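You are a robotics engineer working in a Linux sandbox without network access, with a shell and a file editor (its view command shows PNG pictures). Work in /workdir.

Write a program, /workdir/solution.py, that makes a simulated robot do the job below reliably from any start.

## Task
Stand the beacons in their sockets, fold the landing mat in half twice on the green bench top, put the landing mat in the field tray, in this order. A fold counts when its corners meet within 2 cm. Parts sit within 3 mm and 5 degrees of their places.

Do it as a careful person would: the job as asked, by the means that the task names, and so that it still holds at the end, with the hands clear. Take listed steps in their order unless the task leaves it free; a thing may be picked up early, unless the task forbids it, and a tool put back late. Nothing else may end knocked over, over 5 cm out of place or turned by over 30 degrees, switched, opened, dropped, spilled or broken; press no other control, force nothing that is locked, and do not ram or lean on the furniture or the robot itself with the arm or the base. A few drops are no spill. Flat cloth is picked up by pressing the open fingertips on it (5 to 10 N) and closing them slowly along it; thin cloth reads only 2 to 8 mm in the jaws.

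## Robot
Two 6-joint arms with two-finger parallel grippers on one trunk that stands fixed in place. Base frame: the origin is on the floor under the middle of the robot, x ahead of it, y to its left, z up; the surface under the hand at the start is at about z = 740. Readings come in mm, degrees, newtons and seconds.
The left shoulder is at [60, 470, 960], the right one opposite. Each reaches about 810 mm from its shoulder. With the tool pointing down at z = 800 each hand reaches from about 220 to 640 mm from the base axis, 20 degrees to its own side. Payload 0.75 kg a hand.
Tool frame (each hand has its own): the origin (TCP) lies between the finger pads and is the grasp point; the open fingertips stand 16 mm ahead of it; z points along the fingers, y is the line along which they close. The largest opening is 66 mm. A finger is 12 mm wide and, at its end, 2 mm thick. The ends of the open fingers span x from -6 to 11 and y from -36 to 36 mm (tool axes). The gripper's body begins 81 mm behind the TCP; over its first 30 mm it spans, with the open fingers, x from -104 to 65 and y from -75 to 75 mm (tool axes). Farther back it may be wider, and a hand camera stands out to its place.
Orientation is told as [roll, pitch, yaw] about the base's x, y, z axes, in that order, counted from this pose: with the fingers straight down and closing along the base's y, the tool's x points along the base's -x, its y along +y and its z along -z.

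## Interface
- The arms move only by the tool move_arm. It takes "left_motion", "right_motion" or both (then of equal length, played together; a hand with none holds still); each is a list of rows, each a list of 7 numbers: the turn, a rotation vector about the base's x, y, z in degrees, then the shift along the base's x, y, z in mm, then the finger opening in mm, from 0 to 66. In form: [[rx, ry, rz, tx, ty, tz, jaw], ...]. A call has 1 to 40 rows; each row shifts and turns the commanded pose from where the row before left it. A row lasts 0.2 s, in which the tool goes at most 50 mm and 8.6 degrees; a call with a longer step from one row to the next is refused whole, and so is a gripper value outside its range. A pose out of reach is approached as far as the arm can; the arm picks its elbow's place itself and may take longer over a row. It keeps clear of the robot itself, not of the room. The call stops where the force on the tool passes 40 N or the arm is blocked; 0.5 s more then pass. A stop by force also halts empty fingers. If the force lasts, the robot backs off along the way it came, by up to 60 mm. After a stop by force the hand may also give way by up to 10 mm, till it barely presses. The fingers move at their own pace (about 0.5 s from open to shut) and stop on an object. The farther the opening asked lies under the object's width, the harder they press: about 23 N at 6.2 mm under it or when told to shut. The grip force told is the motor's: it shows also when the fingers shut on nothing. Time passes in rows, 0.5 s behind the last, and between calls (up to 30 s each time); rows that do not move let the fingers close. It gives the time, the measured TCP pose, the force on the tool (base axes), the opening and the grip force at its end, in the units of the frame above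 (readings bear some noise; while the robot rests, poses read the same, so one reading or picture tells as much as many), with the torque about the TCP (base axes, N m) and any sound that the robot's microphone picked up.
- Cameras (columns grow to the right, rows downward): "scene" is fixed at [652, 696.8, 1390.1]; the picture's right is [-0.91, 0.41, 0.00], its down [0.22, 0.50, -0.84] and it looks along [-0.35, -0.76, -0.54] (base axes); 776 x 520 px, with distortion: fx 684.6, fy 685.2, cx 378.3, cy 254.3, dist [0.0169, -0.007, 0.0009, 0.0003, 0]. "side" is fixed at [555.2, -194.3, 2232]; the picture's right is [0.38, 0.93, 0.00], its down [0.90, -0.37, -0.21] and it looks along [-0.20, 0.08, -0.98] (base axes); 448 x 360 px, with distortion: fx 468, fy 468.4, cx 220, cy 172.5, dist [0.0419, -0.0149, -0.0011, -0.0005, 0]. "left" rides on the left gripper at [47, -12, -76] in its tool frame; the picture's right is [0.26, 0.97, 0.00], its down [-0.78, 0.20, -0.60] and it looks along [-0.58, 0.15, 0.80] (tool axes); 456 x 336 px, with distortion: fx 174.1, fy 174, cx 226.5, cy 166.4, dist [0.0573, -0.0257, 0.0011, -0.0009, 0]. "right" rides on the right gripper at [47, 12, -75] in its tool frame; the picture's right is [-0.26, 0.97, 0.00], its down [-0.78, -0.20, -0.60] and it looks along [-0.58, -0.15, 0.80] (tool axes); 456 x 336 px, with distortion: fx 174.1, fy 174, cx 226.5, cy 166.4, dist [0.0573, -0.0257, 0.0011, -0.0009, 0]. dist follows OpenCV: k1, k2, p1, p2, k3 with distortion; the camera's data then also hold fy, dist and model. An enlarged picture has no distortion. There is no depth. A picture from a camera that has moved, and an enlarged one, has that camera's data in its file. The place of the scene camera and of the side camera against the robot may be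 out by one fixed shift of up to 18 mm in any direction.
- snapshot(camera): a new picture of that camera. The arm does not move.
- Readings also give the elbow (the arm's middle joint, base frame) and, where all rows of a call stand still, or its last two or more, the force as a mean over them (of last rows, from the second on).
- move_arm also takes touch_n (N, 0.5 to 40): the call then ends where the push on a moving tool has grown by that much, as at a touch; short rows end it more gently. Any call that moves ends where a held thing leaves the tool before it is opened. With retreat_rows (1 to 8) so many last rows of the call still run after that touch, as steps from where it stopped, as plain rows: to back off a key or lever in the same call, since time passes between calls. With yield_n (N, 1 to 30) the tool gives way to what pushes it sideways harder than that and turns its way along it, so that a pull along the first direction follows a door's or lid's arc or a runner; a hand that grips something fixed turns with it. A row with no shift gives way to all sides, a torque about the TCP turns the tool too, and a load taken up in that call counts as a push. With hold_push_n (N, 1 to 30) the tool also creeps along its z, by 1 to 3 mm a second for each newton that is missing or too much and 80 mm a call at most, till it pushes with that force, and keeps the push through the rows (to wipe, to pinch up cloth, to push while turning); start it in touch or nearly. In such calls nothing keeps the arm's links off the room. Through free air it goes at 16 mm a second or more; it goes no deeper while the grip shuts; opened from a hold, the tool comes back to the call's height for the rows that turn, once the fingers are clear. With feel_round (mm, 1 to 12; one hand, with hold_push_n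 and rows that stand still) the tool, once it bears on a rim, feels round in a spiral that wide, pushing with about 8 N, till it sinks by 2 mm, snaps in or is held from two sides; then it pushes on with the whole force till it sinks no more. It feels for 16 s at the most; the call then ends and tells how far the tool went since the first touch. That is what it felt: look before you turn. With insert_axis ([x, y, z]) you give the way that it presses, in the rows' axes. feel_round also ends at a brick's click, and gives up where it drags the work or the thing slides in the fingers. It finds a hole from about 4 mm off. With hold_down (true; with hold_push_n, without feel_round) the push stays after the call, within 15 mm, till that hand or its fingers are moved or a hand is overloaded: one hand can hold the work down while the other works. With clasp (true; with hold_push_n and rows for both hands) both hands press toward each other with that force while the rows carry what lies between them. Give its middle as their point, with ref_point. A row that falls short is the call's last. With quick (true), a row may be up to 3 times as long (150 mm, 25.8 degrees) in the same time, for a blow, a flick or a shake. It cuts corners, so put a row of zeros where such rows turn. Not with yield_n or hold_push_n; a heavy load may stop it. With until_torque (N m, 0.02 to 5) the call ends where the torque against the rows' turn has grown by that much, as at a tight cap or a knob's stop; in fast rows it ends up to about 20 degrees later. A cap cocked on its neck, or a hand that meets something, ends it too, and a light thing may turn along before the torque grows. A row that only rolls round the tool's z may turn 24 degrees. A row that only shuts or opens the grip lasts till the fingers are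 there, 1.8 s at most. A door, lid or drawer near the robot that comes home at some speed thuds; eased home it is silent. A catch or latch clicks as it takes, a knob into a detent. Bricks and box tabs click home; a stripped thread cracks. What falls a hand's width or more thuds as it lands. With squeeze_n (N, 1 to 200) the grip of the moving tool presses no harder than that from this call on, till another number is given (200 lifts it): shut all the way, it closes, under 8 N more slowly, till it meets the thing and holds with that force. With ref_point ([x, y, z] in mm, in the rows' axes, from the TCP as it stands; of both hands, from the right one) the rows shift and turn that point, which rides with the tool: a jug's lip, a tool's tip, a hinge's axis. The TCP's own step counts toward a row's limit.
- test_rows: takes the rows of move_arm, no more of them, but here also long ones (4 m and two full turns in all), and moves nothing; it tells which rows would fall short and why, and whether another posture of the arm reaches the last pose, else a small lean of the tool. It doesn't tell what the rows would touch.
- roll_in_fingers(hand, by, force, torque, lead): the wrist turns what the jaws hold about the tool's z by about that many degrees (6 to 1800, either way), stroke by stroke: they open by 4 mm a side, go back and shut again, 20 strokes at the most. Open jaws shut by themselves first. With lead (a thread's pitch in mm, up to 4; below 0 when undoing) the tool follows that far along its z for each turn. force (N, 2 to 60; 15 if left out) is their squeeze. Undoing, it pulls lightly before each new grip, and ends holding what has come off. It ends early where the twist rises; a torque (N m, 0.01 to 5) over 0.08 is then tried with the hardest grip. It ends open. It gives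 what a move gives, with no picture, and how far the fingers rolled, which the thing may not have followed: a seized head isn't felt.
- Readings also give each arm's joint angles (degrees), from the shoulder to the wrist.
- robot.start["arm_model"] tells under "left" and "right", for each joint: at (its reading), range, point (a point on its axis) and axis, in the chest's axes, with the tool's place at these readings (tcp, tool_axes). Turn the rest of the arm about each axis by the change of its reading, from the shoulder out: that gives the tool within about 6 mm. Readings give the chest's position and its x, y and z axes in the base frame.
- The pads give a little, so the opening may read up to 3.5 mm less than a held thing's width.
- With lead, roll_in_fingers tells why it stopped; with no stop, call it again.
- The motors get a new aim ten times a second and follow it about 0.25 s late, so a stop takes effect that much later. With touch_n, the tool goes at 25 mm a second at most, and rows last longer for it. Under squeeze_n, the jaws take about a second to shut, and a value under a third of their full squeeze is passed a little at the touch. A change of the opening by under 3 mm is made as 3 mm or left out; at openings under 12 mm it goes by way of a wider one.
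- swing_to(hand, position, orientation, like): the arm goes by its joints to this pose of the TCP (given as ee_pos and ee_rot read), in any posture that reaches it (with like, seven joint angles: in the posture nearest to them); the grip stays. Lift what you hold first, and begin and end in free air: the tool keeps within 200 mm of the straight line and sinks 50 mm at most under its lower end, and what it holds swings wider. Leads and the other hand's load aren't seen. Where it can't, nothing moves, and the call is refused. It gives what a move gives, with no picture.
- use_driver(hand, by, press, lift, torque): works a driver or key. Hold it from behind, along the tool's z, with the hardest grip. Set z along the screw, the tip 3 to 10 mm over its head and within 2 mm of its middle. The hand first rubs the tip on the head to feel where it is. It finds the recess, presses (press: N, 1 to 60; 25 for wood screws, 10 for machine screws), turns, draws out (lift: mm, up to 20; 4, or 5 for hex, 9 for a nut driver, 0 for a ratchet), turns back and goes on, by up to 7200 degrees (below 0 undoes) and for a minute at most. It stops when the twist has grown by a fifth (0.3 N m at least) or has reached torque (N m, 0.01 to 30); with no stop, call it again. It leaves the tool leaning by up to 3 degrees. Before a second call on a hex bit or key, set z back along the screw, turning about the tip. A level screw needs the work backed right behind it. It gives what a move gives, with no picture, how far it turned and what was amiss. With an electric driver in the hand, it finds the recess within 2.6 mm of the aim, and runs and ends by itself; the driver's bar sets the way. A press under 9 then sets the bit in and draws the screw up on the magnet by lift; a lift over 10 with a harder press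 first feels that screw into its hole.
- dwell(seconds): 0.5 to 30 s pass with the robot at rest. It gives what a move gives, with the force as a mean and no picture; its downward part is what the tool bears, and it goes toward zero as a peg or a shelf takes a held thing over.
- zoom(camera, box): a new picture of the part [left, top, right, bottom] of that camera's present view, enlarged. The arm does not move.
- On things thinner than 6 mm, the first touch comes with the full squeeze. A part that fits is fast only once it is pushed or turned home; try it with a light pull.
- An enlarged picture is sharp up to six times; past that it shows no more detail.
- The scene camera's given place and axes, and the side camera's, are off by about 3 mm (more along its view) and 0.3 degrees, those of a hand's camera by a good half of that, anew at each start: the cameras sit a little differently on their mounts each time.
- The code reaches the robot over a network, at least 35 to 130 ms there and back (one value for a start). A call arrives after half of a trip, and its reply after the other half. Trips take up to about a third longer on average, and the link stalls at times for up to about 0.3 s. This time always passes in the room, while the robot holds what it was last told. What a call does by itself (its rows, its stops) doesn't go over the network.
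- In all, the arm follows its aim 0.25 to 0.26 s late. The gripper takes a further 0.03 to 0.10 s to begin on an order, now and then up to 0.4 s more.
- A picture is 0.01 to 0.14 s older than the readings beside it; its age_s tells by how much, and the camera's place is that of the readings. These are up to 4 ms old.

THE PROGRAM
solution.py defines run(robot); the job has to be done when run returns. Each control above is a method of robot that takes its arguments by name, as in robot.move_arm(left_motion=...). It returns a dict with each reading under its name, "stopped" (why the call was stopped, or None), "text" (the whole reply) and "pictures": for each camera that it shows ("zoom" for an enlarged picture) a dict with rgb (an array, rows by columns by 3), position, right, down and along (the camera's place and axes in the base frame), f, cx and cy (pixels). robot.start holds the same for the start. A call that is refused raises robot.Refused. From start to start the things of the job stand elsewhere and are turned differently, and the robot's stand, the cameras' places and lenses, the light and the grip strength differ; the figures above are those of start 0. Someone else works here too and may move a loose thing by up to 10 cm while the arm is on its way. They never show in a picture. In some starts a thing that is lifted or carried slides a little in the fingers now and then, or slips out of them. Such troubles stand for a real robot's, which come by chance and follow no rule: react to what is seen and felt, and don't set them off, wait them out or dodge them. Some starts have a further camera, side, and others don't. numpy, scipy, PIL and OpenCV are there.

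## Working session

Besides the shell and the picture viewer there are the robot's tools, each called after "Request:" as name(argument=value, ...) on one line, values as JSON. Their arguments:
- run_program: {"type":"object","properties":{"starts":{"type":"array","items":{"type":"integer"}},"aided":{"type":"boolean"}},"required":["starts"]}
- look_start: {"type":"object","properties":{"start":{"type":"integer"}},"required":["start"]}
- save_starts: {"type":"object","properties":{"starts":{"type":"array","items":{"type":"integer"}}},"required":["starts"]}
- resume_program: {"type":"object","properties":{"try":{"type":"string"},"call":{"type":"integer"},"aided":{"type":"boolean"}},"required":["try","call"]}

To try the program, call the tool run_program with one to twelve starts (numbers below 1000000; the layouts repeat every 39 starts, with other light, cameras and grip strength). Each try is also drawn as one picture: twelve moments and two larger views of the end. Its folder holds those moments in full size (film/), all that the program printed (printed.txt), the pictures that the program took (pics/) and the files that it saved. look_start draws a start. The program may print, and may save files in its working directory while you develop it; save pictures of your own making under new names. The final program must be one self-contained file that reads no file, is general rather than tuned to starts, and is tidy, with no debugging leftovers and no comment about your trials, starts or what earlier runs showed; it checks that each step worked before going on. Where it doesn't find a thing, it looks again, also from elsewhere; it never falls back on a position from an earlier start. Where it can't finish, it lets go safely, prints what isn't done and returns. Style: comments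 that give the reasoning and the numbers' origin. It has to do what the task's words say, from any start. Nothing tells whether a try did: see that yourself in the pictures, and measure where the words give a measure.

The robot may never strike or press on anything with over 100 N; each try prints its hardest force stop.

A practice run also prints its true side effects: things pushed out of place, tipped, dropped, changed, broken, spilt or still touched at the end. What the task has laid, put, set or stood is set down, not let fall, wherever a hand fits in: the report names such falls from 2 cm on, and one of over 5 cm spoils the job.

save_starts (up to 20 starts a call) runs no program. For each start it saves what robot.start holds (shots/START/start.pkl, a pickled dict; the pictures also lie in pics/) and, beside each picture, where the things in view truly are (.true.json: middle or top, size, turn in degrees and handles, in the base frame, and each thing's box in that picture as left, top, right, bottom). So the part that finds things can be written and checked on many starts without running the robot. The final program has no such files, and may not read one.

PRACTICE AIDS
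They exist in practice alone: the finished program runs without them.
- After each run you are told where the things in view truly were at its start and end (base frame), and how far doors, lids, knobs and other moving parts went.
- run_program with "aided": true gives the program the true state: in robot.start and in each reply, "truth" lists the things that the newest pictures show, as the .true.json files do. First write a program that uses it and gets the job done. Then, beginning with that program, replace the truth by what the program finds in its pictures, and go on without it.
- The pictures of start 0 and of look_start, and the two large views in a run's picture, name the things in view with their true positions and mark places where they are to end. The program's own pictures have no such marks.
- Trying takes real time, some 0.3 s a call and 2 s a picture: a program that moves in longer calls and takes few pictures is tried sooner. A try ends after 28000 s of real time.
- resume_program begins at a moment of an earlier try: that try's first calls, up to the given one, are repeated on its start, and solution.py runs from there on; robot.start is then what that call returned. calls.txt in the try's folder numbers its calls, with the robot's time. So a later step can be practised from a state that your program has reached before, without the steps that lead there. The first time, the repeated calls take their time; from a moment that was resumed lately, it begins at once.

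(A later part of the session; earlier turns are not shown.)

```bash
cd /workdir && for s in 77 52 57 51 39 43 44 49 68 70 60 48; do echo "== $s"; grep -E "^(VAR|PREDRAG|PINCH|HANG|TOUCH|LAID|FOLD1|F2 holds|P3 rel|FOLD2|GATHER|  ->|PRESSED|END|GAVE)" runs/020_start$s/log.txt | cut -c1-170 | awk '/^PINCH/{printf "%s:%s ", $2,$3; next} /^(HANG|TOUCH)/{printf "%s=%s ", $1,$NF; next} /^FOLD1/{sub(/.*\]\] err/,"FOLD1 err")} {print}'; done
```

```text
== 77
VAR 620 False 20 46 10
PREDRAG [11, 16] [548, 84, 741] [586, 91, 741]
PREDRAG [-25, 16] [580, 96, 741] [618, 116, 741]
right:1.6 left:0.0 left:0.0 left:0.0 GAVE UP P1
== 52
VAR 520 False 20 60 10
PREDRAG [16, -102] [550, 287, 741] [588, 293, 741]
right:1.8 left:1.8 HANG=324 TOUCH=311 LAID [[480, -81, 3], [473, 240, 0]] spacing 321
FOLD1 err [-10, -4, 6] [0, -7, 9] rel tips [[0, 19, -2], [16, -15, -1]] open 0.42
F2 holds [[335, -86], [459, -89]] 30 gap 26 spare [23, 26] stand 45
right:1.8 left:1.8 P3 rel [[20, -7, 11], [21, 2, 10]]
FOLD2 [[-6, 11, 1], [1, -15, 21], [2, -7, 22], [4, 11, 0]] at [480, 60] spread 34 flat 27 open 0.16
GATHER out [0.1, 1.0] jaws 40 lean 5 to 12.0 o 11.2
  -> [[-19, -2, 1], [12, 7, 15], [13, 0, 19], [-7, -5, 0]] at [488, 69] spread 37 flat 32 open 0.17
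GATHER out [1.0, -0.1] jaws 46 lean 5 to 12.0 o 10.8
  -> [[-14, -6, 1], [13, 11, 15], [4, 3, 23], [-3, -7, 0]] at [495, 71] spread 34 flat 31 open 0.17
GATHER out [1.0, -0.1] jaws 38 lean 10 to 12.0 o 10.7
  -> [[-10, -8, 1], [14, 9, 15], [-5, 10, 23], [2, -12, 0]] at [505, 68] spread 33 flat 29 open 0.17
PRESSED [[-9, -8, 1], [13, 11, 12], [-8, 9, 4], [3, -12, 0]] at [503, 71] spread 31 flat 29 open 0.17
right:2.4 END [[-8, -3, 4], [9, 0, 24], [0, 7, 9], [0, -4, 4]] at [472, -440] spread 26 flat 17 open 0.14
== 57
VAR 620 True 20 46 17
PREDRAG [-66, 16] [595, 186, 741] [633, 197, 741]
right:1.5 left:1.5 HANG=293 TOUCH=238 LAID [[463, -96, 11], [461, 231, 12]] spacing 327
FOLD1 err [-6, -12, 13] [-1, 0, 6] rel tips [[-9, 15, 5], [18, -26, 5]] open 0.43
F2 holds [[315, 108], [465, -96]] 26 gap 25 spare [190, 33] stand 29
right:1.8 left:0.0 left:0.0 GAVE UP P3
== 51
VAR 620 False 20 60 17
PREDRAG [16, 16] [525, 167, 741] [563, 175, 741]
PREDRAG [13, 16] [553, 185, 741] [591, 194, 741]
right:1.6 left:1.6 HANG=288 TOUCH=262 LAID [[476, -82, 14], [455, 243, 20]] spacing 325
FOLD1 err [-11, -2, -2] [-15, 2, 9] rel tips [[0, 17, 1], [-1, -17, 2]] open 0.41
F2 holds [[354, -112], [452, -88]] 44 gap 47 spare [-15, 10] stand 44
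right:2.0 left:0.0 left:0.0 GAVE UP P3
== 39
VAR 520 False 20 46 10
PREDRAG [6, -50] [573, 295, 741] [602, 293, 741]
right:1.6 left:0.0 left:0.0 left:1.6 HANG=278 TOUCH=230 LAID [[442, -68, 18], [432, 221, 2]] spacing 290
FOLD1 err [-2, 6, 12] [-23, -9, -3] rel tips [[1, 29, 2], [-5, -26, -6]] open 0.38
F2 holds [[311, -80], [414, -83]] 36 gap 26 spare [30, 48] stand 12
right:1.9 left:1.9 P3 rel [[1, -16, 8], [35, -21, 5]]
FOLD2 [[-3, 15, 0], [-29, -27, 17], [21, 13, 7], [10, -1, 0]] at [421, 54] spread 65 flat 64 open 0.17
GATHER out [1.0, -0.0] jaws 64 lean 0 to 0.0 o 1.9
  -> [[0, 13, 2], [-18, -31, 10], [-3, 19, 2], [22, -2, 0]] at [416, 59] spread 53 flat 52 open 0.16
GATHER out [0.0, 1.0] jaws 64 lean 0 to 0.0 o 18.4
  -> [[3, 0, 1], [-33, -14, 7], [4, 2, 3], [25, 12, 0]] at [408, 51] spread 64 flat 64 open 0.14
GATHER out [1.0, -0.0] jaws 64 lean 0 to 0.0 o 3.2
  -> [[-2, -3, 5], [-19, -16, 7], [1, 10, 6], [20, 8, 1]] at [406, 54] spread 45 flat 45 open 0.12
right:2.2 END [[7, -11, 1], [-15, -22, 5], [5, 3, 4], [3, 29, 2]] at [443, -456] spread 54 flat 54 open 0.09
== 43
VAR 620 True 20 60 10
right:1.8 left:0.0 left:0.0 left:0.0 GAVE UP P1
== 44
VAR 620 False 14 46 17
right:1.7 left:1.7 HANG=322 TOUCH=253 LAID [[459, -71, 0], [445, 241, 0]] spacing 312
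FOLD1 err [-17, -1, 9] [-19, -3, 10] rel tips [[-16, 22, 1], [0, -20, 2]] open 0.41
F2 holds [[325, -93], [437, -75]] 44 gap 59 spare [10, 16] stand 20
right:2.0 left:0.0 left:0.0 GAVE UP P3
== 49
VAR 520 False 14 60 17
right:1.6 left:1.7 HANG=320 TOUCH=305 LAID [[460, -80, 0], [445, 244, 11]] spacing 325
FOLD1 err [1, -5, 7] [-41, -7, 7] rel tips [[5, 16, -1], [-16, -25, -2]] open 0.42
F2 holds [[326, -92], [420, -96]] 44 gap 41 spare [8, 38] stand 20
right:2.0 left:0.0 left:0.0 GAVE UP P3
== 68
VAR 620 True 14 46 10
right:1.7 left:1.7 HANG=322 TOUCH=263 LAID [[460, -66, 0], [441, 258, 0]] spacing 324
FOLD1 err [-15, 5, 4] [6, 5, 4] rel tips [[-17, 28, -5], [26, -11, -3]] open 0.4
F2 holds [[319, -82], [446, -69]] 30 gap 29 spare [26, 26] stand 26
right:2.0 left:0.0 left:0.0 GAVE UP P3
== 70
VAR 620 False 14 60 10
right:1.8 left:1.1 GAVE UP lost ['left']
== 60
VAR 520 False 14 46 17
PREDRAG [-17, 0] [572, 165, 741] [595, 175, 741]
right:0.0 right:1.8 left:0.0 left:1.8 HANG=333 TOUCH=270 LAID [[402, -103, 3], [396, 195, 41]] spacing 300
FOLD1 err [-18, 5, -20] [-37, -7, 6] rel tips [[-13, 13, -2], [-10, -24, 0]] open 0.36
F2 holds [[331, -113], [401, -123]] 44 gap 19 spare [-31, 74] stand 18
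right:1.9 left:0.0 left:0.0 GAVE UP P3
== 48
VAR 620 True 14 60 17
right:1.7 left:0.0 left:1.9 HANG=337 TOUCH=353 LAID [[448, -56, 5], [396, 294, 0]] spacing 353
FOLD1 err [-5, -11, 20] [5, -1, 11] rel tips [[1, 16, 12], [16, -16, 3]] open 0.41
F2 holds [[304, -64], [408, -62]] 36 gap 27 spare [46, 32] stand 5
right:1.9 left:0.0 left:0.0 GAVE UP P3
```

```bash
cd /workdir && for s in 77 43 57 44 68; do echo "== $s"; grep -B7 -E "^PINCH left 0.0" runs/020_start$s/log.txt | grep -vE "TRUE|fit" | head -16 | cut -c1-230; done
```

```text
== 77
 160 t=158 l [308.6,224.9,772.6] [-0.2,0.1,-100.0] F[-5,5,3] o46.0 g0   
 161 t=159 l [309.7,224.0,768.8] [0.0,0.0,-100.0] F[-4,3,3] o46.0 g0   
 162 t=160 l [313.1,222.7,767.8] [1.0,-0.5,-100.4] F[0,-2,3] o46.0 g0   
 163 t=163 l [314.5,221.9,753.6] [1.6,-0.8,-100.5] F[-2,1,11] o45.8 g0 hold_push_n hold_down  
  DOWN left off [-3.1, 5.7, 3.4] level 1.6
 164 t=165 l [314.5,223.3,752.7] [1.2,-0.6,-100.4] F[-2,2,15] o0.0 g20 hold_push_n  
 165 t=166 l [309.2,228.3,755.8] [-0.6,0.4,-100.5] F[4,-3,-5] o0.0 g20   
PINCH left 0.0 g 20.0
--
 172 t=172 l [286.3,230.9,771.1] [-0.4,0.4,-93.2] F[0,2,3] o46.0 g0   
 173 t=173 l [285.9,230.6,767.6] [-0.4,0.4,-93.7] F[-2,2,4] o46.0 g0   
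 174 t=174 l [288.2,228.3,767.0] [0.4,-0.1,-93.6] F[-2,2,3] o46.0 g0   
 175 t=177 l [290.6,226.5,753.8] [0.8,-0.8,-93.2] F[-1,-1,13] o45.4 g0 hold_push_n hold_down  
  DOWN left off [-3.3, 2.6, 3.2] level 0.8
 176 t=179 l [292.1,226.4,752.5] [1.1,-0.9,-93.3] F[-3,3,14] o0.0 g20 hold_push_n  
 177 t=180 l [286.1,233.2,756.8] [-0.9,0.8,-93.4] F[2,-2,-5] o0.0 g20   
== 43
 282 t=271 l [270.8,228.9,773.4] [-0.4,-0.0,-83.3] F[1,-2,3] o45.1 g0   
 283 t=271 l [270.6,230.7,769.4] [0.1,-0.1,-83.3] F[3,-1,4] o45.1 g0   
 284 t=272 l [268.0,231.7,763.6] [-0.1,0.6,-83.7] F[-1,2,4] o45.1 g0   
 285 t=275 l [269.4,229.8,760.1] [0.3,0.1,-83.7] F[-2,4,14] o44.8 g0 hold_push_n hold_down  
  DOWN left off [0.7, -0.8, -3.1] level 0.3
 286 t=277 l [269.4,229.4,758.5] [0.3,0.1,-83.8] F[-1,5,18] o0.0 g25 hold_push_n  
 287 t=279 l [265.4,233.3,765.6] [-0.7,1.4,-84.1] F[3,-4,-6] o0.0 g26   
PINCH left 0.0 g 25.5
--
  TEXT 13 rows: left hand out of reach, approached as far as the arm can: row 2 (row 2: the arm would meet the robot's body; short by 0.0 mm and 0.0 degrees) / left joints allow a turn about the tool's z of: [10.0, -140.0] / stops
 297 t=286 l [250.6,230.5,760.6] [-0.5,0.1,-78.5] F[-1,-1,6] o45.5 g0 hold_push_n hold_down  
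  DOWN left off [1.5, -0.3, -3.6] level -0.5
  TEXT 2 rows: left hand out of reach, approached as far as the arm can: row 2 (row 2: the arm would meet the robot's body; short by 0.0 mm and 0.0 degrees) / left joints allow a turn about the tool's z of: [10.0, -140.0] / stops 
 298 t=288 l [251.1,230.5,758.7] [-0.5,-0.1,-78.5] F[-1,0,7] o0.0 g3 hold_push_n  
 299 t=290 l [251.0,230.2,758.7] [-0.5,-0.1,-78.5] F[-3,2,9] o0.0 g23   
 300 t=291 l [247.5,234.6,770.4] [-1.2,1.4,-78.5] F[3,-2,-6] o0.0 g23   
== 57
 204 t=210 l [306.6,126.0,771.5] [0.4,-25.8,3.6] F[-3,6,3] o46.3 g0   
 205 t=211 l [309.2,122.0,769.6] [-1.0,-26.5,4.1] F[1,-1,3] o46.3 g0   
 206 t=212 l [308.0,124.3,765.0] [-0.6,-26.2,4.6] F[1,-2,4] o46.5 g0   
 207 t=215 l [307.7,124.1,764.7] [-0.1,-26.4,3.5] F[-5,2,15] o46.8 g0 hold_push_n hold_down  
  DOWN left off [-4.8, -2.4, -8.1] level -0.0
 208 t=218 l [308.3,127.7,763.3] [0.1,-26.4,4.5] F[-11,11,24] o0.0 g17 hold_push_n  
 209 t=219 l [304.5,131.8,763.5] [1.7,-25.0,3.7] F[2,-3,-7] o0.0 g17   
PINCH left 0.0 g 17.4
--
 216 t=225 l [305.3,128.4,768.8] [0.3,-25.9,3.9] F[-1,0,2] o45.9 g0   
 217 t=226 l [305.9,129.2,766.4] [0.5,-25.7,3.7] F[-2,4,4] o45.9 g0   
 218 t=226 l [307.0,127.8,764.4] [0.4,-25.9,3.9] F[-4,8,6] o46.1 g1   
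 219 t=230 l [307.6,126.5,764.4] [0.2,-26.4,4.1] F[-8,8,15] o47.0 g3 hold_push_n hold_down  
  DOWN left off [-4.8, 0.0, -7.8] level 0.2
 220 t=232 l [308.2,125.9,763.2] [-0.2,-26.4,4.3] F[-6,8,15] o0.0 g25 hold_push_n  
 221 t=233 l [305.8,129.6,766.8] [1.3,-25.4,3.7] F[2,-3,-6] o0.0 g25   
== 44
 210 t=215 l [311.5,-81.5,766.1] [-0.0,-43.8,5.5] F[-1,6,3] o45.6 g0   
 211 t=216 l [313.0,-80.3,764.2] [0.4,-44.0,5.3] F[-2,8,3] o45.6 g0   
 212 t=217 l [313.2,-80.0,763.3] [0.3,-44.0,5.3] F[-3,12,6] o45.6 g0   
 213 t=220 l [313.2,-81.3,763.1] [-0.3,-44.6,6.0] F[-8,16,12] o43.9 g0 hold_push_n hold_down  
  DOWN left off [-7.8, -0.1, -7.3] level -0.2
 214 t=222 l [311.9,-86.8,762.0] [-1.6,-45.0,6.2] F[-3,5,11] o0.0 g13 hold_push_n  
 215 t=224 l [311.1,-83.5,762.0] [0.0,-44.8,4.9] F[2,-19,0] o0.0 g13   
PINCH left 0.0 g 13.3
--
 223 t=230 l [314.2,-85.5,767.0] [-0.5,-44.2,6.0] F[-1,8,4] o46.2 g0   
 224 t=231 l [314.0,-84.4,763.4] [-0.0,-44.1,5.7] F[-2,15,6] o46.2 g0   
 225 t=234 l [314.0,-85.6,763.0] [-0.2,-44.5,5.6] F[-7,21,12] o44.5 g0 hold_push_n hold_down  
  DOWN left off [-8.0, -1.2, -6.9] level -0.1
 226 t=236 l [312.1,-90.3,762.2] [-1.0,-44.6,5.8] F[-3,13,11] o0.0 g5 hold_push_n  
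 227 t=239 l [312.1,-89.8,762.2] [-0.6,-44.5,5.6] F[-2,12,2] o0.0 g20   
 228 t=240 l [311.4,-86.8,761.9] [0.7,-44.5,4.2] F[3,-19,-3] o0.0 g20   
== 68
 206 t=197 l [311.3,-79.0,774.6] [-0.8,-30.1,6.2] F[1,-4,2] o45.6 g0   
 207 t=198 l [311.2,-78.0,771.3] [-0.6,-30.2,6.0] F[0,-8,7] o45.4 g0   
 208 t=199 l [310.9,-78.0,771.2] [-0.5,-30.6,5.4] F[1,-8,12] o45.4 g0   
 209 t=202 l [310.8,-77.8,771.2] [-0.5,-30.7,5.4] F[2,-10,14] o45.1 g0 hold_push_n hold_down  
  DOWN left off [-8.5, -2.6, -14.0] level -0.4
 210 t=203 l [313.2,-75.0,769.6] [-0.5,-30.7,6.2] F[1,-4,13] o0.0 g14 hold_push_n  
 211 t=204 l [311.4,-71.0,769.9] [0.6,-30.1,5.6] F[5,-13,2] o0.0 g15   
PINCH left 0.0 g 14.8
--
 219 t=210 l [310.7,-78.9,770.3] [-0.3,-30.2,6.1] F[-5,16,7] o46.8 g1   
 220 t=211 l [310.7,-79.6,770.2] [-0.4,-30.5,5.7] F[-1,-8,14] o47.3 g2   
 221 t=214 l [310.7,-79.5,770.2] [-0.4,-30.6,5.6] F[-2,-5,14] o47.3 g2 hold_push_n hold_down  
  DOWN left off [-7.7, -4.0, -13.2] level -0.3
 222 t=215 l [309.4,-82.1,770.5] [-1.4,-30.6,6.5] F[1,-4,-1] o40.9 g0 hold_push_n stopped in row 1 (left hand): the force on the tool passed its limit at 40 N (the readings are from after the  
 223 t=216 l [310.0,-79.2,770.3] [-0.2,-30.4,5.5] F[0,-2,0] o0.0 g17   
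 224 t=217 l [309.5,-75.4,775.3] [1.3,-30.1,4.8] F[2,-8,-5] o0.0 g17   
```

```bash
cd /workdir && cat src/30_rig.py src/05_dev.py
```

```text
# ---------------------------------------------------------------- the robot

SIDES = ("left", "right")
LOST = "the held thing left the tool"      # a reason for which the robot ends a call


class Trouble(Exception):
    """A step did not work; the text says which."""


class Rig:
    """The arms and cameras. Poses given to it and taken from it are true poses in the frame of
    the main fixed camera; it keeps, for each hand, how far the readings lie from those."""

    def __init__(self, robot):
        self.robot = robot
        self.readings = robot.start
        pictures = robot.start["pictures"]
        if "scene" not in pictures: pictures = {n: robot.snapshot(camera=n)["pictures"][n] for n in ("side", "scene")}  #DEV
        if "clock" not in robot.start: self.readings = robot.dwell(seconds=0.5)  #DEV
        self.fixed = {name: View(pictures[name]) for name in ("side", "scene") if name in pictures}
        self.fixed_fits = {}
        self.jaw = dict.fromkeys(SIDES, WIDE)
        self.error = {side: Pose(np.zeros(3), np.eye(3)) for side in SIDES}
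        self.located = dict.fromkeys(SIDES, False)

    def read_pose(self, side):
        R = Rotation.from_euler("xyz", self.readings[side + "_ee_rot"], degrees=True).as_matrix() @ FINGERS_DOWN
        return Pose(np.array(self.readings[side + "_ee_pos"], float), R)

    def pose(self, side):
        read, error = self.read_pose(side), self.error[side]
        return Pose(read.p + error.p, error.R @ read.R)

    def tips(self, side):
        pose = self.pose(side)
        return pose.p + TIP * pose.R[:, 2]

    def opening(self, side):
        return self.readings[side + "_opening"]

    def play(self, rows, **options):
        """One call of move_arm with rows of (turn, shift, jaw) for each hand; returns why it stopped."""
        motions = {side + "_motion": [[*map(float, w), *map(float, d), float(jaw)] for w, d, jaw in some]
                   for side, some in rows.items()}
        self.readings = self.robot.move_arm(**motions, **options)
        for side, some in rows.items():
            self.jaw[side] = some[-1][2]
        log_move(self, rows, options)  #DEV
        return self.readings["stopped"] or (LOST if LOST in self.readings["text"] else None)

    def follow(self, paths, step=40.0, jaws=None, **options):
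        """Move the hands together through lists of poses, `step` mm a row at the most. Rows are
        reckoned from the measured pose, so the joints' lag does not pile up."""
        last = {side: self.pose(side) for side in paths}
        rows = {side: [] for side in paths}
        jaws = {**self.jaw, **(jaws or {})}
        for goals in zip(*paths.values()):
            legs = {side: (turn_vector(goal.R @ last[side].R.T), goal.p - last[side].p)
                    for side, goal in zip(paths, goals)}
            count = int(max(max(norm(w) / 8.0, norm(d) / step) for w, d in legs.values())) + 1
            for side, (w, d) in legs.items():
                rows[side] += [(w / count, d / count, jaws[side])] * count
            last = dict(zip(paths, goals))
        for first in range(0, len(next(iter(rows.values()))), 40):
            stopped = self.play({side: some[first:first + 40] for side, some in rows.items()}, **options)
            if stopped:
                return stopped
        return None

    def go(self, goals, **options):
        return self.follow({side: [goal] for side, goal in goals.items()}, **options)

    def settle(self, goals, within=1.5, degrees=0.5, tries=3):
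        """Joint friction leaves the tool short of its aim; repeating the rest closes in on it."""
        for _ in range(tries):
            off = {side: goal for side, goal in goals.items()
                   if norm(goal.p - self.pose(side).p) > within
                   or norm(turn_vector(goal.R @ self.pose(side).R.T)) > degrees}
            if not off or self.go(off):
                break

    def set_jaws(self, jaws, **options):
        return self.play({side: [(np.zeros(3), np.zeros(3), jaw)] for side, jaw in jaws.items()}, **options)

    def hold_still(self, sides, rows, **options):
        return self.play({side: [(np.zeros(3), np.zeros(3), self.jaw[side])] * rows for side in sides}, **options)

    def lift(self, sides, by, step=25.0):
        """Straight up. The call ends early when something comes off the fingers, so go on then."""
        goals = {side: self.pose(side).shifted(by * UP) for side in sides}
        for _ in range(3):
            if not self.go(goals, step=step):
                break

    def park(self, sides=SIDES):
        """Straight up, then out beside the shoulders, where the arms hide nothing on the bench."""
        for _ in range(3):
            paths = {}
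            for side in sides:
                now, out = self.pose(side), np.sign(SHOULDER[side][1])
                goal = Pose(np.array([235.0, 625.0 * out, 1050.0]), tool_axes(0))
                if norm(goal.p - now.p) > 40:
                    up = now.shifted(UP * max(0.0, 900.0 - now.p[2]))
                    via = Pose(np.array([340.0, 420.0 * out, 1030.0]), goal.R) if now.p[1] * out < 420 else goal
                    paths[side] = [up, via, goal]
            if not paths or not self.follow(paths, step=48.0):
                break

    def balls(self, sides=SIDES):
        return np.vstack([arm_balls(side, self.pose(side)) for side in sides])

    def fixed_view(self, name, around=None):
        """A new picture from a fixed camera, enlarged on the points `around` if given."""
        if around is None:
            reply = self.robot.snapshot(camera=name)
            view = View(reply["pictures"][name], name)
        else:
            whole = self.fixed[name]
            uv = np.clip(whole.project(around), 0, whole.size)
            half = np.clip((np.ptp(uv, axis=0) / whole.size).max(), 1 / 6, 1) * whole.size / 2
            middle = np.clip((uv.min(0) + uv.max(0)) / 2, half, whole.size - half)
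            reply = self.robot.zoom(camera=name, box=[int(x) for x in (*(middle - half), *(middle + half))])
            view = View(reply["pictures"]["zoom"], name)
        log_truth(reply)  #DEV
        if name in self.fixed_fits:
            fit = self.fixed_fits[name]
            view.correct(turn(fit.turn), fit.shift, view.eye)
        view.blind = arm_shadow(view, self.balls())
        return view

    def hand_view(self, side, marks=None, load=None):
        """A new picture from a hand's camera, and the fit that places it among the marks. A good
        fit renews the hand's error: readings are off by up to 6 degrees and, with the fixed
        camera's own shift, 20 mm; from pose to pose that changes by about 1.5 degrees and 4 mm."""
        reply = self.robot.snapshot(camera=side)
        view = View(reply["pictures"][side], side)
        log_truth(reply)  #DEV
        read, error = self.read_pose(side), self.error[side]
        shadow = finger_shadow(view, read, self.opening(side))
        view.correct(error.R, error.p, read.p)
        view.blind = shadow | arm_shadow(view, self.balls([s for s in SIDES if s != side]))
        if marks is None:
            return view, None
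        if load is not None:
            view.blind |= shadow_of(view, load)
        pivot, doubt = read.p + error.p, (1.5, 4.0) if self.located[side] else (4.0, 10.0)
        fit = locate(view, marks, pivot, doubt)
        if fit.met.sum() < 0.6 * fit.in_sight.sum():     # perhaps caught on the wrong edges
            others = [locate(view, marks, pivot, doubt, first=first) for first in doubt[0] * np.r_[np.eye(3), -np.eye(3)]]
            fit = max([fit] + others, key=lambda f: f.met.sum())
        good = fit.met.sum() >= max(20, 0.3 * fit.in_sight.sum())
        if good:
            view.correct(turn(fit.turn), fit.shift, pivot)
            self.error[side] = Pose(error.p + fit.shift, turn(fit.turn) @ error.R)
            self.located[side] = True
        log_fit(self, side + ('' if good else '_BAD'), view, marks, fit)  #DEV
        return view, fit if good else None
import pickle, os, time, re
DEV = dict(calls=0, n=0, truth=None, quiet=False)
def rnd(v, k=0):
    import numpy as np
    v = np.round(np.asarray(v, float), k)
    return (v.astype(int) if k == 0 else v).tolist()
def say(*a):
    with open('log.txt', 'a') as f: print(*a, file=f)
def log_move(rig, rows, options):
    r = rig.readings; out = []
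    for h in rows:
        P = rig.pose(h); e = Rotation.from_matrix(P.R @ FINGERS_DOWN).as_euler('xyz', degrees=True)
        out.append(('%s %s %s F%s o%.1f g%.0f' % (h[0], rnd(P.p, 1), rnd(e, 1), rnd(r[h + '_force']), r[h + '_opening'], r[h + '_finger_force'])).replace(', ', ','))
    DEV['calls'] += 1
    n = len(next(iter(rows.values())))
    if r['clock'] - DEV.get('clock', 0) < 0.2 * n + 0.3 or 'short' in r['text'] or 'left the' in r['text']: say('  TEXT', n, 'rows:', ' / '.join(l for l in r['text'].splitlines() if not re.match(r'(left_|right_|chest|clock)', l))[:400])
    DEV['clock'] = r['clock']
    say(' %d t=%.0f' % (DEV['calls'], r['clock']), ' | '.join(out), ' '.join(k for k in options if k != 'insert_axis'), (r['stopped'] or '')[:110], r.get('sound') or '')
def log_truth(reply):
    DEV['calls'] += 1
    t = reply.get('truth')
    if t:
        t = t['things'] if isinstance(t, dict) else t
        DEV['truth'] = t
        for m in t:
            if m['name'] == 'landing mat' and m['own_corners'] != DEV.get('mat'):
                DEV['mat'] = m['own_corners']; say('  TRUE mat', rnd(m['own_corners']), 'top', m['top_z'], 'open', m['lies_open'])
def log_fit(rig, side, view, marks, fit):
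    say(('  fit d%d %s %s %s sd%s %d/%d' % (DEV['n'] + 1, side, rnd(fit.turn, 1), rnd(fit.shift), rnd(fit.spread[:3], 1) + rnd(fit.spread[3:]), fit.met.sum(), fit.in_sight.sum())).replace(', ', ','))
    im = view.rgb.copy(); uv = marks_in_picture(view, marks)[1]
    for (u, v), ok in zip(uv[fit.in_sight], fit.met[fit.in_sight]): cv2.circle(im, (int(round(u)), int(round(v))), 1, (0, 0, 255) if ok else (255, 0, 255), -1)
    save('fit_' + side, im)
def save(name, im):
    DEV['n'] += 1
    cv2.imwrite('d%03d_%s.png' % (DEV['n'], name), np.clip(im, 0, 255).astype(np.uint8)[..., ::-1])
def save_plan(name, plan, lines=(), dots=()):
    im = np.clip(plan.rgb, 0, 255).astype(np.uint8)
    for l in lines: cv2.polylines(im, [np.round(np.asarray(l) - plan.low).astype(np.int32)], False, (0, 255, 255), 1)
    for d in dots: cv2.circle(im, tuple(int(x) for x in np.round(np.asarray(d)[:2] - plan.low)), 3, (255, 0, 255), -1)
    save(name, im.transpose(1, 0, 2)[::-1, ::-1])
def log_dome(view, foot, uv, offset):
    if norm(foot - view.eye) > 400: return
    say('  dome d%d' % (DEV['n'] + 1), rnd(foot, 1), 'n', len(offset), 'rms %.2f' % np.sqrt(np.mean(offset**2)))
    if DEV['quiet']: return
    im = cv2.resize(view.rgb, None, fx=2, fy=2, interpolation=cv2.INTER_CUBIC)
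    cv2.polylines(im, [np.round(silhouette(view, foot + BEACON) * 2 + 0.5).astype(np.int32)], True, (0, 255, 255), 1)
    for u, v in uv: cv2.circle(im, (int(round(2 * u + .5)), int(round(2 * v + .5))), 1, (0, 0, 255), -1)
    save('dome', im)
def own():
    """True corners in the program's frame."""
    t = np.array(DEV['mat'], float); (y0, d0), (y1, d1) = DEV['frame']
    t[:, :2] += d0 + np.outer((t[:, 1] - y0) / (y1 - y0), d1 - d0); t[:, 2] -= 740
    return t
def set_frame(room, mat):
    ty = min((-445, -495, -545), key=lambda y: abs(y - room.tray.origin[1])); c0 = np.array(DEV['mat'][0][:2])
    seen = min((c.tip for c in mat.corners()), key=lambda p: np.linalg.norm(p - c0)); d0 = room.tray.origin - [273, ty]
    DEV['frame'] = (ty, d0), (c0[1], (seen - c0 + d0) / 2 if np.linalg.norm(seen - c0 - d0) < 14 else d0); say('frame', rnd(d0), rnd(seen - c0))
def keep(tag, rig, views, **extra):
    DEV['k'] = DEV.get('k', 0) + 1
    d = dict(views=[{k: v for k, v in w.__dict__.items() if k not in ('smooth', 'masks', 'levels')} for w in views], own=own() if 'frame' in DEV and 'mat' in DEV else None,
             tips={s: rig.tips(s) for s in SIDES}, R={s: rig.pose(s).R for s in SIDES}, **extra)
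    pickle.dump(d, open('k%02d_%s.pkl' % (DEV['k'], tag), 'wb'))
def spread(t): return max(np.linalg.norm(p - q) for p in t for q in t)
```

```bash
cd /workdir && ls runs/020_start77/ | tail -22 | tr '\n' ' '; echo; ls runs/020_start43/ | tail -18 | tr '\n' ' '; echo; grep -A60 "^PINCH right" runs/020_start77/log.txt | grep -E "TRUE|fit|corner|DOWN" | cut -c1-160;  grep -A60 "^PINCH right" runs/020_start43/log.txt | grep -E "TRUE|fit|corner|DOWN" | cut -c1-160
```

```text
d030_fit_left_BAD.png d031_mat.png d032_fit_left.png d033_mat.png d034_fit_right.png d035_corner.png d036_fit_right.png d037_fit_left.png d038_corner.png d039_fit_left_BAD.png d040_fit_left_BAD.png d041_corner.png d042_fit_left_BAD.png d043_fit_left_BAD.png d044_corner.png d045_fit_left_BAD.png film film.png log.txt pics printed.txt solution.py 
d052_fit_right.png d053_corner.png d054_fit_right.png d055_fit_left.png d056_corner.png d057_fit_left_BAD.png d058_fit_left_BAD.png d059_corner.png d060_fit_left_BAD.png d061_fit_left_BAD.png d062_corner.png d063_fit_left_BAD.png film film.png log.txt pics printed.txt solution.py 
  TRUE mat [[288, 237, 740], [266, -112, 742], [520, 4, 741], [638, 157, 742]] top 785.0 open 0.86
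  fit d37 left [0.7,0.3,1.7] [0,0,0] sd[0.4,1.2,0.4,3,3,3] 45/135
  corner d38 [293, 242] was [291, 246] angle 90
  TRUE mat [[288, 237, 740], [266, -112, 742], [526, 4, 741], [638, 157, 742]] top 784.0 open 0.86
  fit d39 left_BAD [-0.5,-0.4,0.2] [1,-1,2] sd[1.3,0.9,1.4,4,3,3] 5/87
  DOWN left off [-3.1, 5.7, 3.4] level 1.6
  TRUE mat [[263, 238, 740], [266, -111, 744], [522, 27, 741], [615, 181, 741]] top 779.0 open 0.84
  fit d40 left_BAD [-0.0,0.1,2.4] [1,5,0] sd[0.4,1.3,1.0,4,3,4] 20/122
  corner d41 [270, 244] was [293, 242] angle 80
  TRUE mat [[263, 238, 740], [266, -111, 745], [522, 28, 741], [615, 181, 741]] top 779.0 open 0.84
  fit d42 left_BAD [-0.0,0.3,-0.5] [-1,-1,0] sd[1.5,1.3,1.0,4,3,4] 7/66
  DOWN left off [-3.3, 2.6, 3.2] level 0.8
  TRUE mat [[241, 236, 740], [266, -110, 746], [512, 44, 741], [593, 201, 741]] top 776.0 open 0.84
  fit d43 left_BAD [0.5,0.3,0.8] [0,2,0] sd[0.5,1.3,0.9,4,3,4] 18/98
  corner d44 [249, 243] was [270, 244] angle 78
  fit d45 left_BAD [-0.3,-0.4,-1.2] [0,-2,1] sd[1.5,1.0,0.9,4,3,3] 13/70
  DOWN left off [-2.7, 2.5, 3.3] level 0.9
  TRUE mat [[237, 242, 740], [306, -105, 743], [525, 74, 742], [596, 265, 740]] top 783.0 open 0.87
  fit d55 left [1.4,-2.8,-2.5] [4,0,2] sd[0.5,1.2,0.6,3,7,7] 39/86
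  corner d56 [250, 240] was [247, 236] angle 90
  fit d57 left_BAD [-0.5,-0.3,0.2] [1,-1,1] sd[0.6,1.4,1.5,3,4,3] 10/64
  DOWN left off [0.7, -0.8, -3.1] level 0.3
  TRUE mat [[216, 237, 740], [305, -105, 744], [519, 91, 741], [569, 279, 740]] top 779.0 open 0.85
  fit d58 left_BAD [-0.3,-0.3,-0.1] [0,0,1] sd[0.5,0.7,0.5,4,4,4] 24/93
  corner d59 [230, 238] was [250, 240] angle 82
  fit d60 left_BAD [0.0,-0.3,0.1] [2,-1,2] sd[0.7,1.4,1.5,4,4,4] 0/51
  DOWN left off [1.5, -0.3, -3.6] level -0.5
  TRUE mat [[206, 233, 740], [305, -104, 745], [516, 97, 741], [557, 289, 740]] top 779.0 open 0.86
  fit d61 left_BAD [-0.1,0.1,-0.1] [0,0,0] sd[0.8,1.3,0.5,4,4,4] 21/74
  corner d62 [219, 234] was [230, 238] angle 83
  fit d63 left_BAD [0.0,-0.0,0.0] [0,0,0] sd[0.8,1.4,1.5,4,4,4] 0/43
  DOWN left off [1.6, -0.7, -5.3] level 0.0
```

```bash
cd /workdir && ls runs/020_start52/*.pkl | xargs -n1 basename | tr '\n' ' '; cat dev/kv.py; cd runs/020_start52; python3 ../../dev/kv.py 4 450 0,1 k*_fold1.pkl k*_fold2.pkl k*_pressed.pkl k*_end.pkl 2>&1 | tail -3
```

```text
k01_laid.pkl k02_F1look.pkl k03_F1look.pkl k04_F1before.pkl k05_F1above.pkl k06_fold1.pkl k07_P3right.pkl k08_P3left.pkl k09_P3held.pkl k10_dragged.pkl k11_F2look.pkl k12_F2look.pkl k13_F2before.pkl k14_F2above.pkl k15_fold2.pkl k16_gather.pkl k17_gathered.pkl k18_gather.pkl k19_gathered.pkl k20_gather.pkl k21_gathered.pkl k22_pressed.pkl k23_end.pkl #!/usr/bin/env python3
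"""kv.py ncols width view_index pkl... -> view/a.png (view_index may be a comma list; pN = plan of view N)"""
import sys, pickle, cv2, numpy as np, os
exec(open('/workdir/dev/lib.py').read())
def load(f):
    d = pickle.load(open(f, 'rb')); vs = []
    for w in d['views']:
        v = View.__new__(View); v.__dict__.update(w); vs.append(v)
    d['views'] = vs; return d
if __name__ == '__main__':
    nc, w, idx = int(sys.argv[1]), int(sys.argv[2]), sys.argv[3].split(','); ims = []
    for f in sys.argv[4:]:
        d = load(f)
        for i in idx:
            if i[0] == 'p':
                v = d['views'][int(i[1:])]; o = d['own'][:, :2]; c = (o.min(0) + o.max(0)) / 2; h = np.array([max(130, np.ptp(o[:, 0]) / 2 + 50), max(130, np.ptp(o[:, 1]) / 2 + 40)])
                if 'fold1' in f: c[0] += 70
                if 'fold2' in f or 'gath' in f or 'end' in f: c += [60, -60]
                P = Plan([v], c - h, c + h); im = np.clip(P.rgb, 0, 255).astype(np.uint8)
                for k, p in enumerate(o): cv2.circle(im, tuple(int(x) for x in p - P.low), 2, [(0, 0, 255), (0, 255, 255), (255, 0, 255), (255, 255, 0)][k], -1)
                im = np.ascontiguousarray(im.transpose(1, 0, 2)[::-1, ::-1])
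            else: im = d['views'][int(i)].rgb
            im = cv2.resize(im[..., ::-1], (w, int(im.shape[0] * w / im.shape[1])), interpolation=cv2.INTER_AREA if w < im.shape[1] else cv2.INTER_CUBIC)
            cv2.putText(im, f.split('/')[-2].split('start')[-1] + ' ' + os.path.basename(f)[:-4], (3, 14), 0, 0.45, (0, 255, 255), 1); ims.append(im)
    H = max(i.shape[0] for i in ims); ims = [np.pad(i, ((0, H - i.shape[0]), (0, 0), (0, 0))) for i in ims]
    while len(ims) % nc: ims.append(np.zeros_like(ims[0]))
    cv2.imwrite('/workdir/view/a.png', np.vstack([np.hstack(ims[r:r + nc]) for r in range(0, len(ims), nc)]))
    cv2.putText(im, f.split('/')[-2].split('start')[-1] + ' ' + os.path.basename(f)[:-4], (3, 14), 0, 0.45, (0, 255, 255), 1); ims.append(im)
                    ~~~~~~~~~~~~^^^^
IndexError: list index out of range
```

```bash
cd /workdir && python3 dev/kv.py 4 450 0,1 runs/020_start52/k{06_fold1,15_fold2,22_pressed,23_end}.pkl && echo ok
```

```text
ok
```

View /workdir/view/a.png

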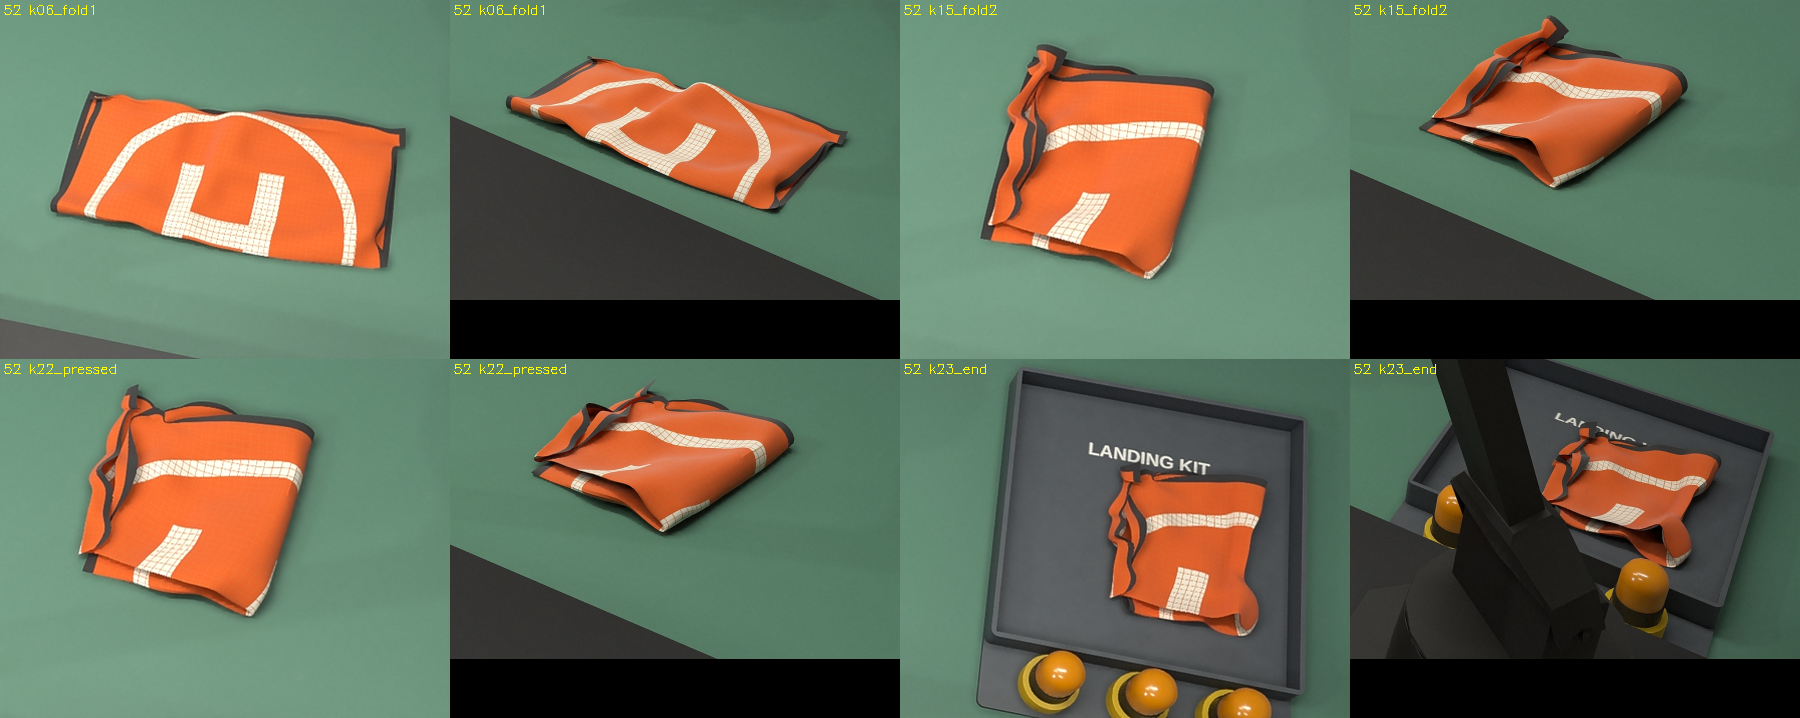

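```bash
cd /workdir && python3 dev/kv.py 4 400 0 $(for s in 57 51 44 49 68 60 48 39; do ls runs/020_start$s/k*_fold1.pkl; ls runs/020_start$s/k*_P3left.pkl | head -1; done) && echo ok
```

```text
ok
```

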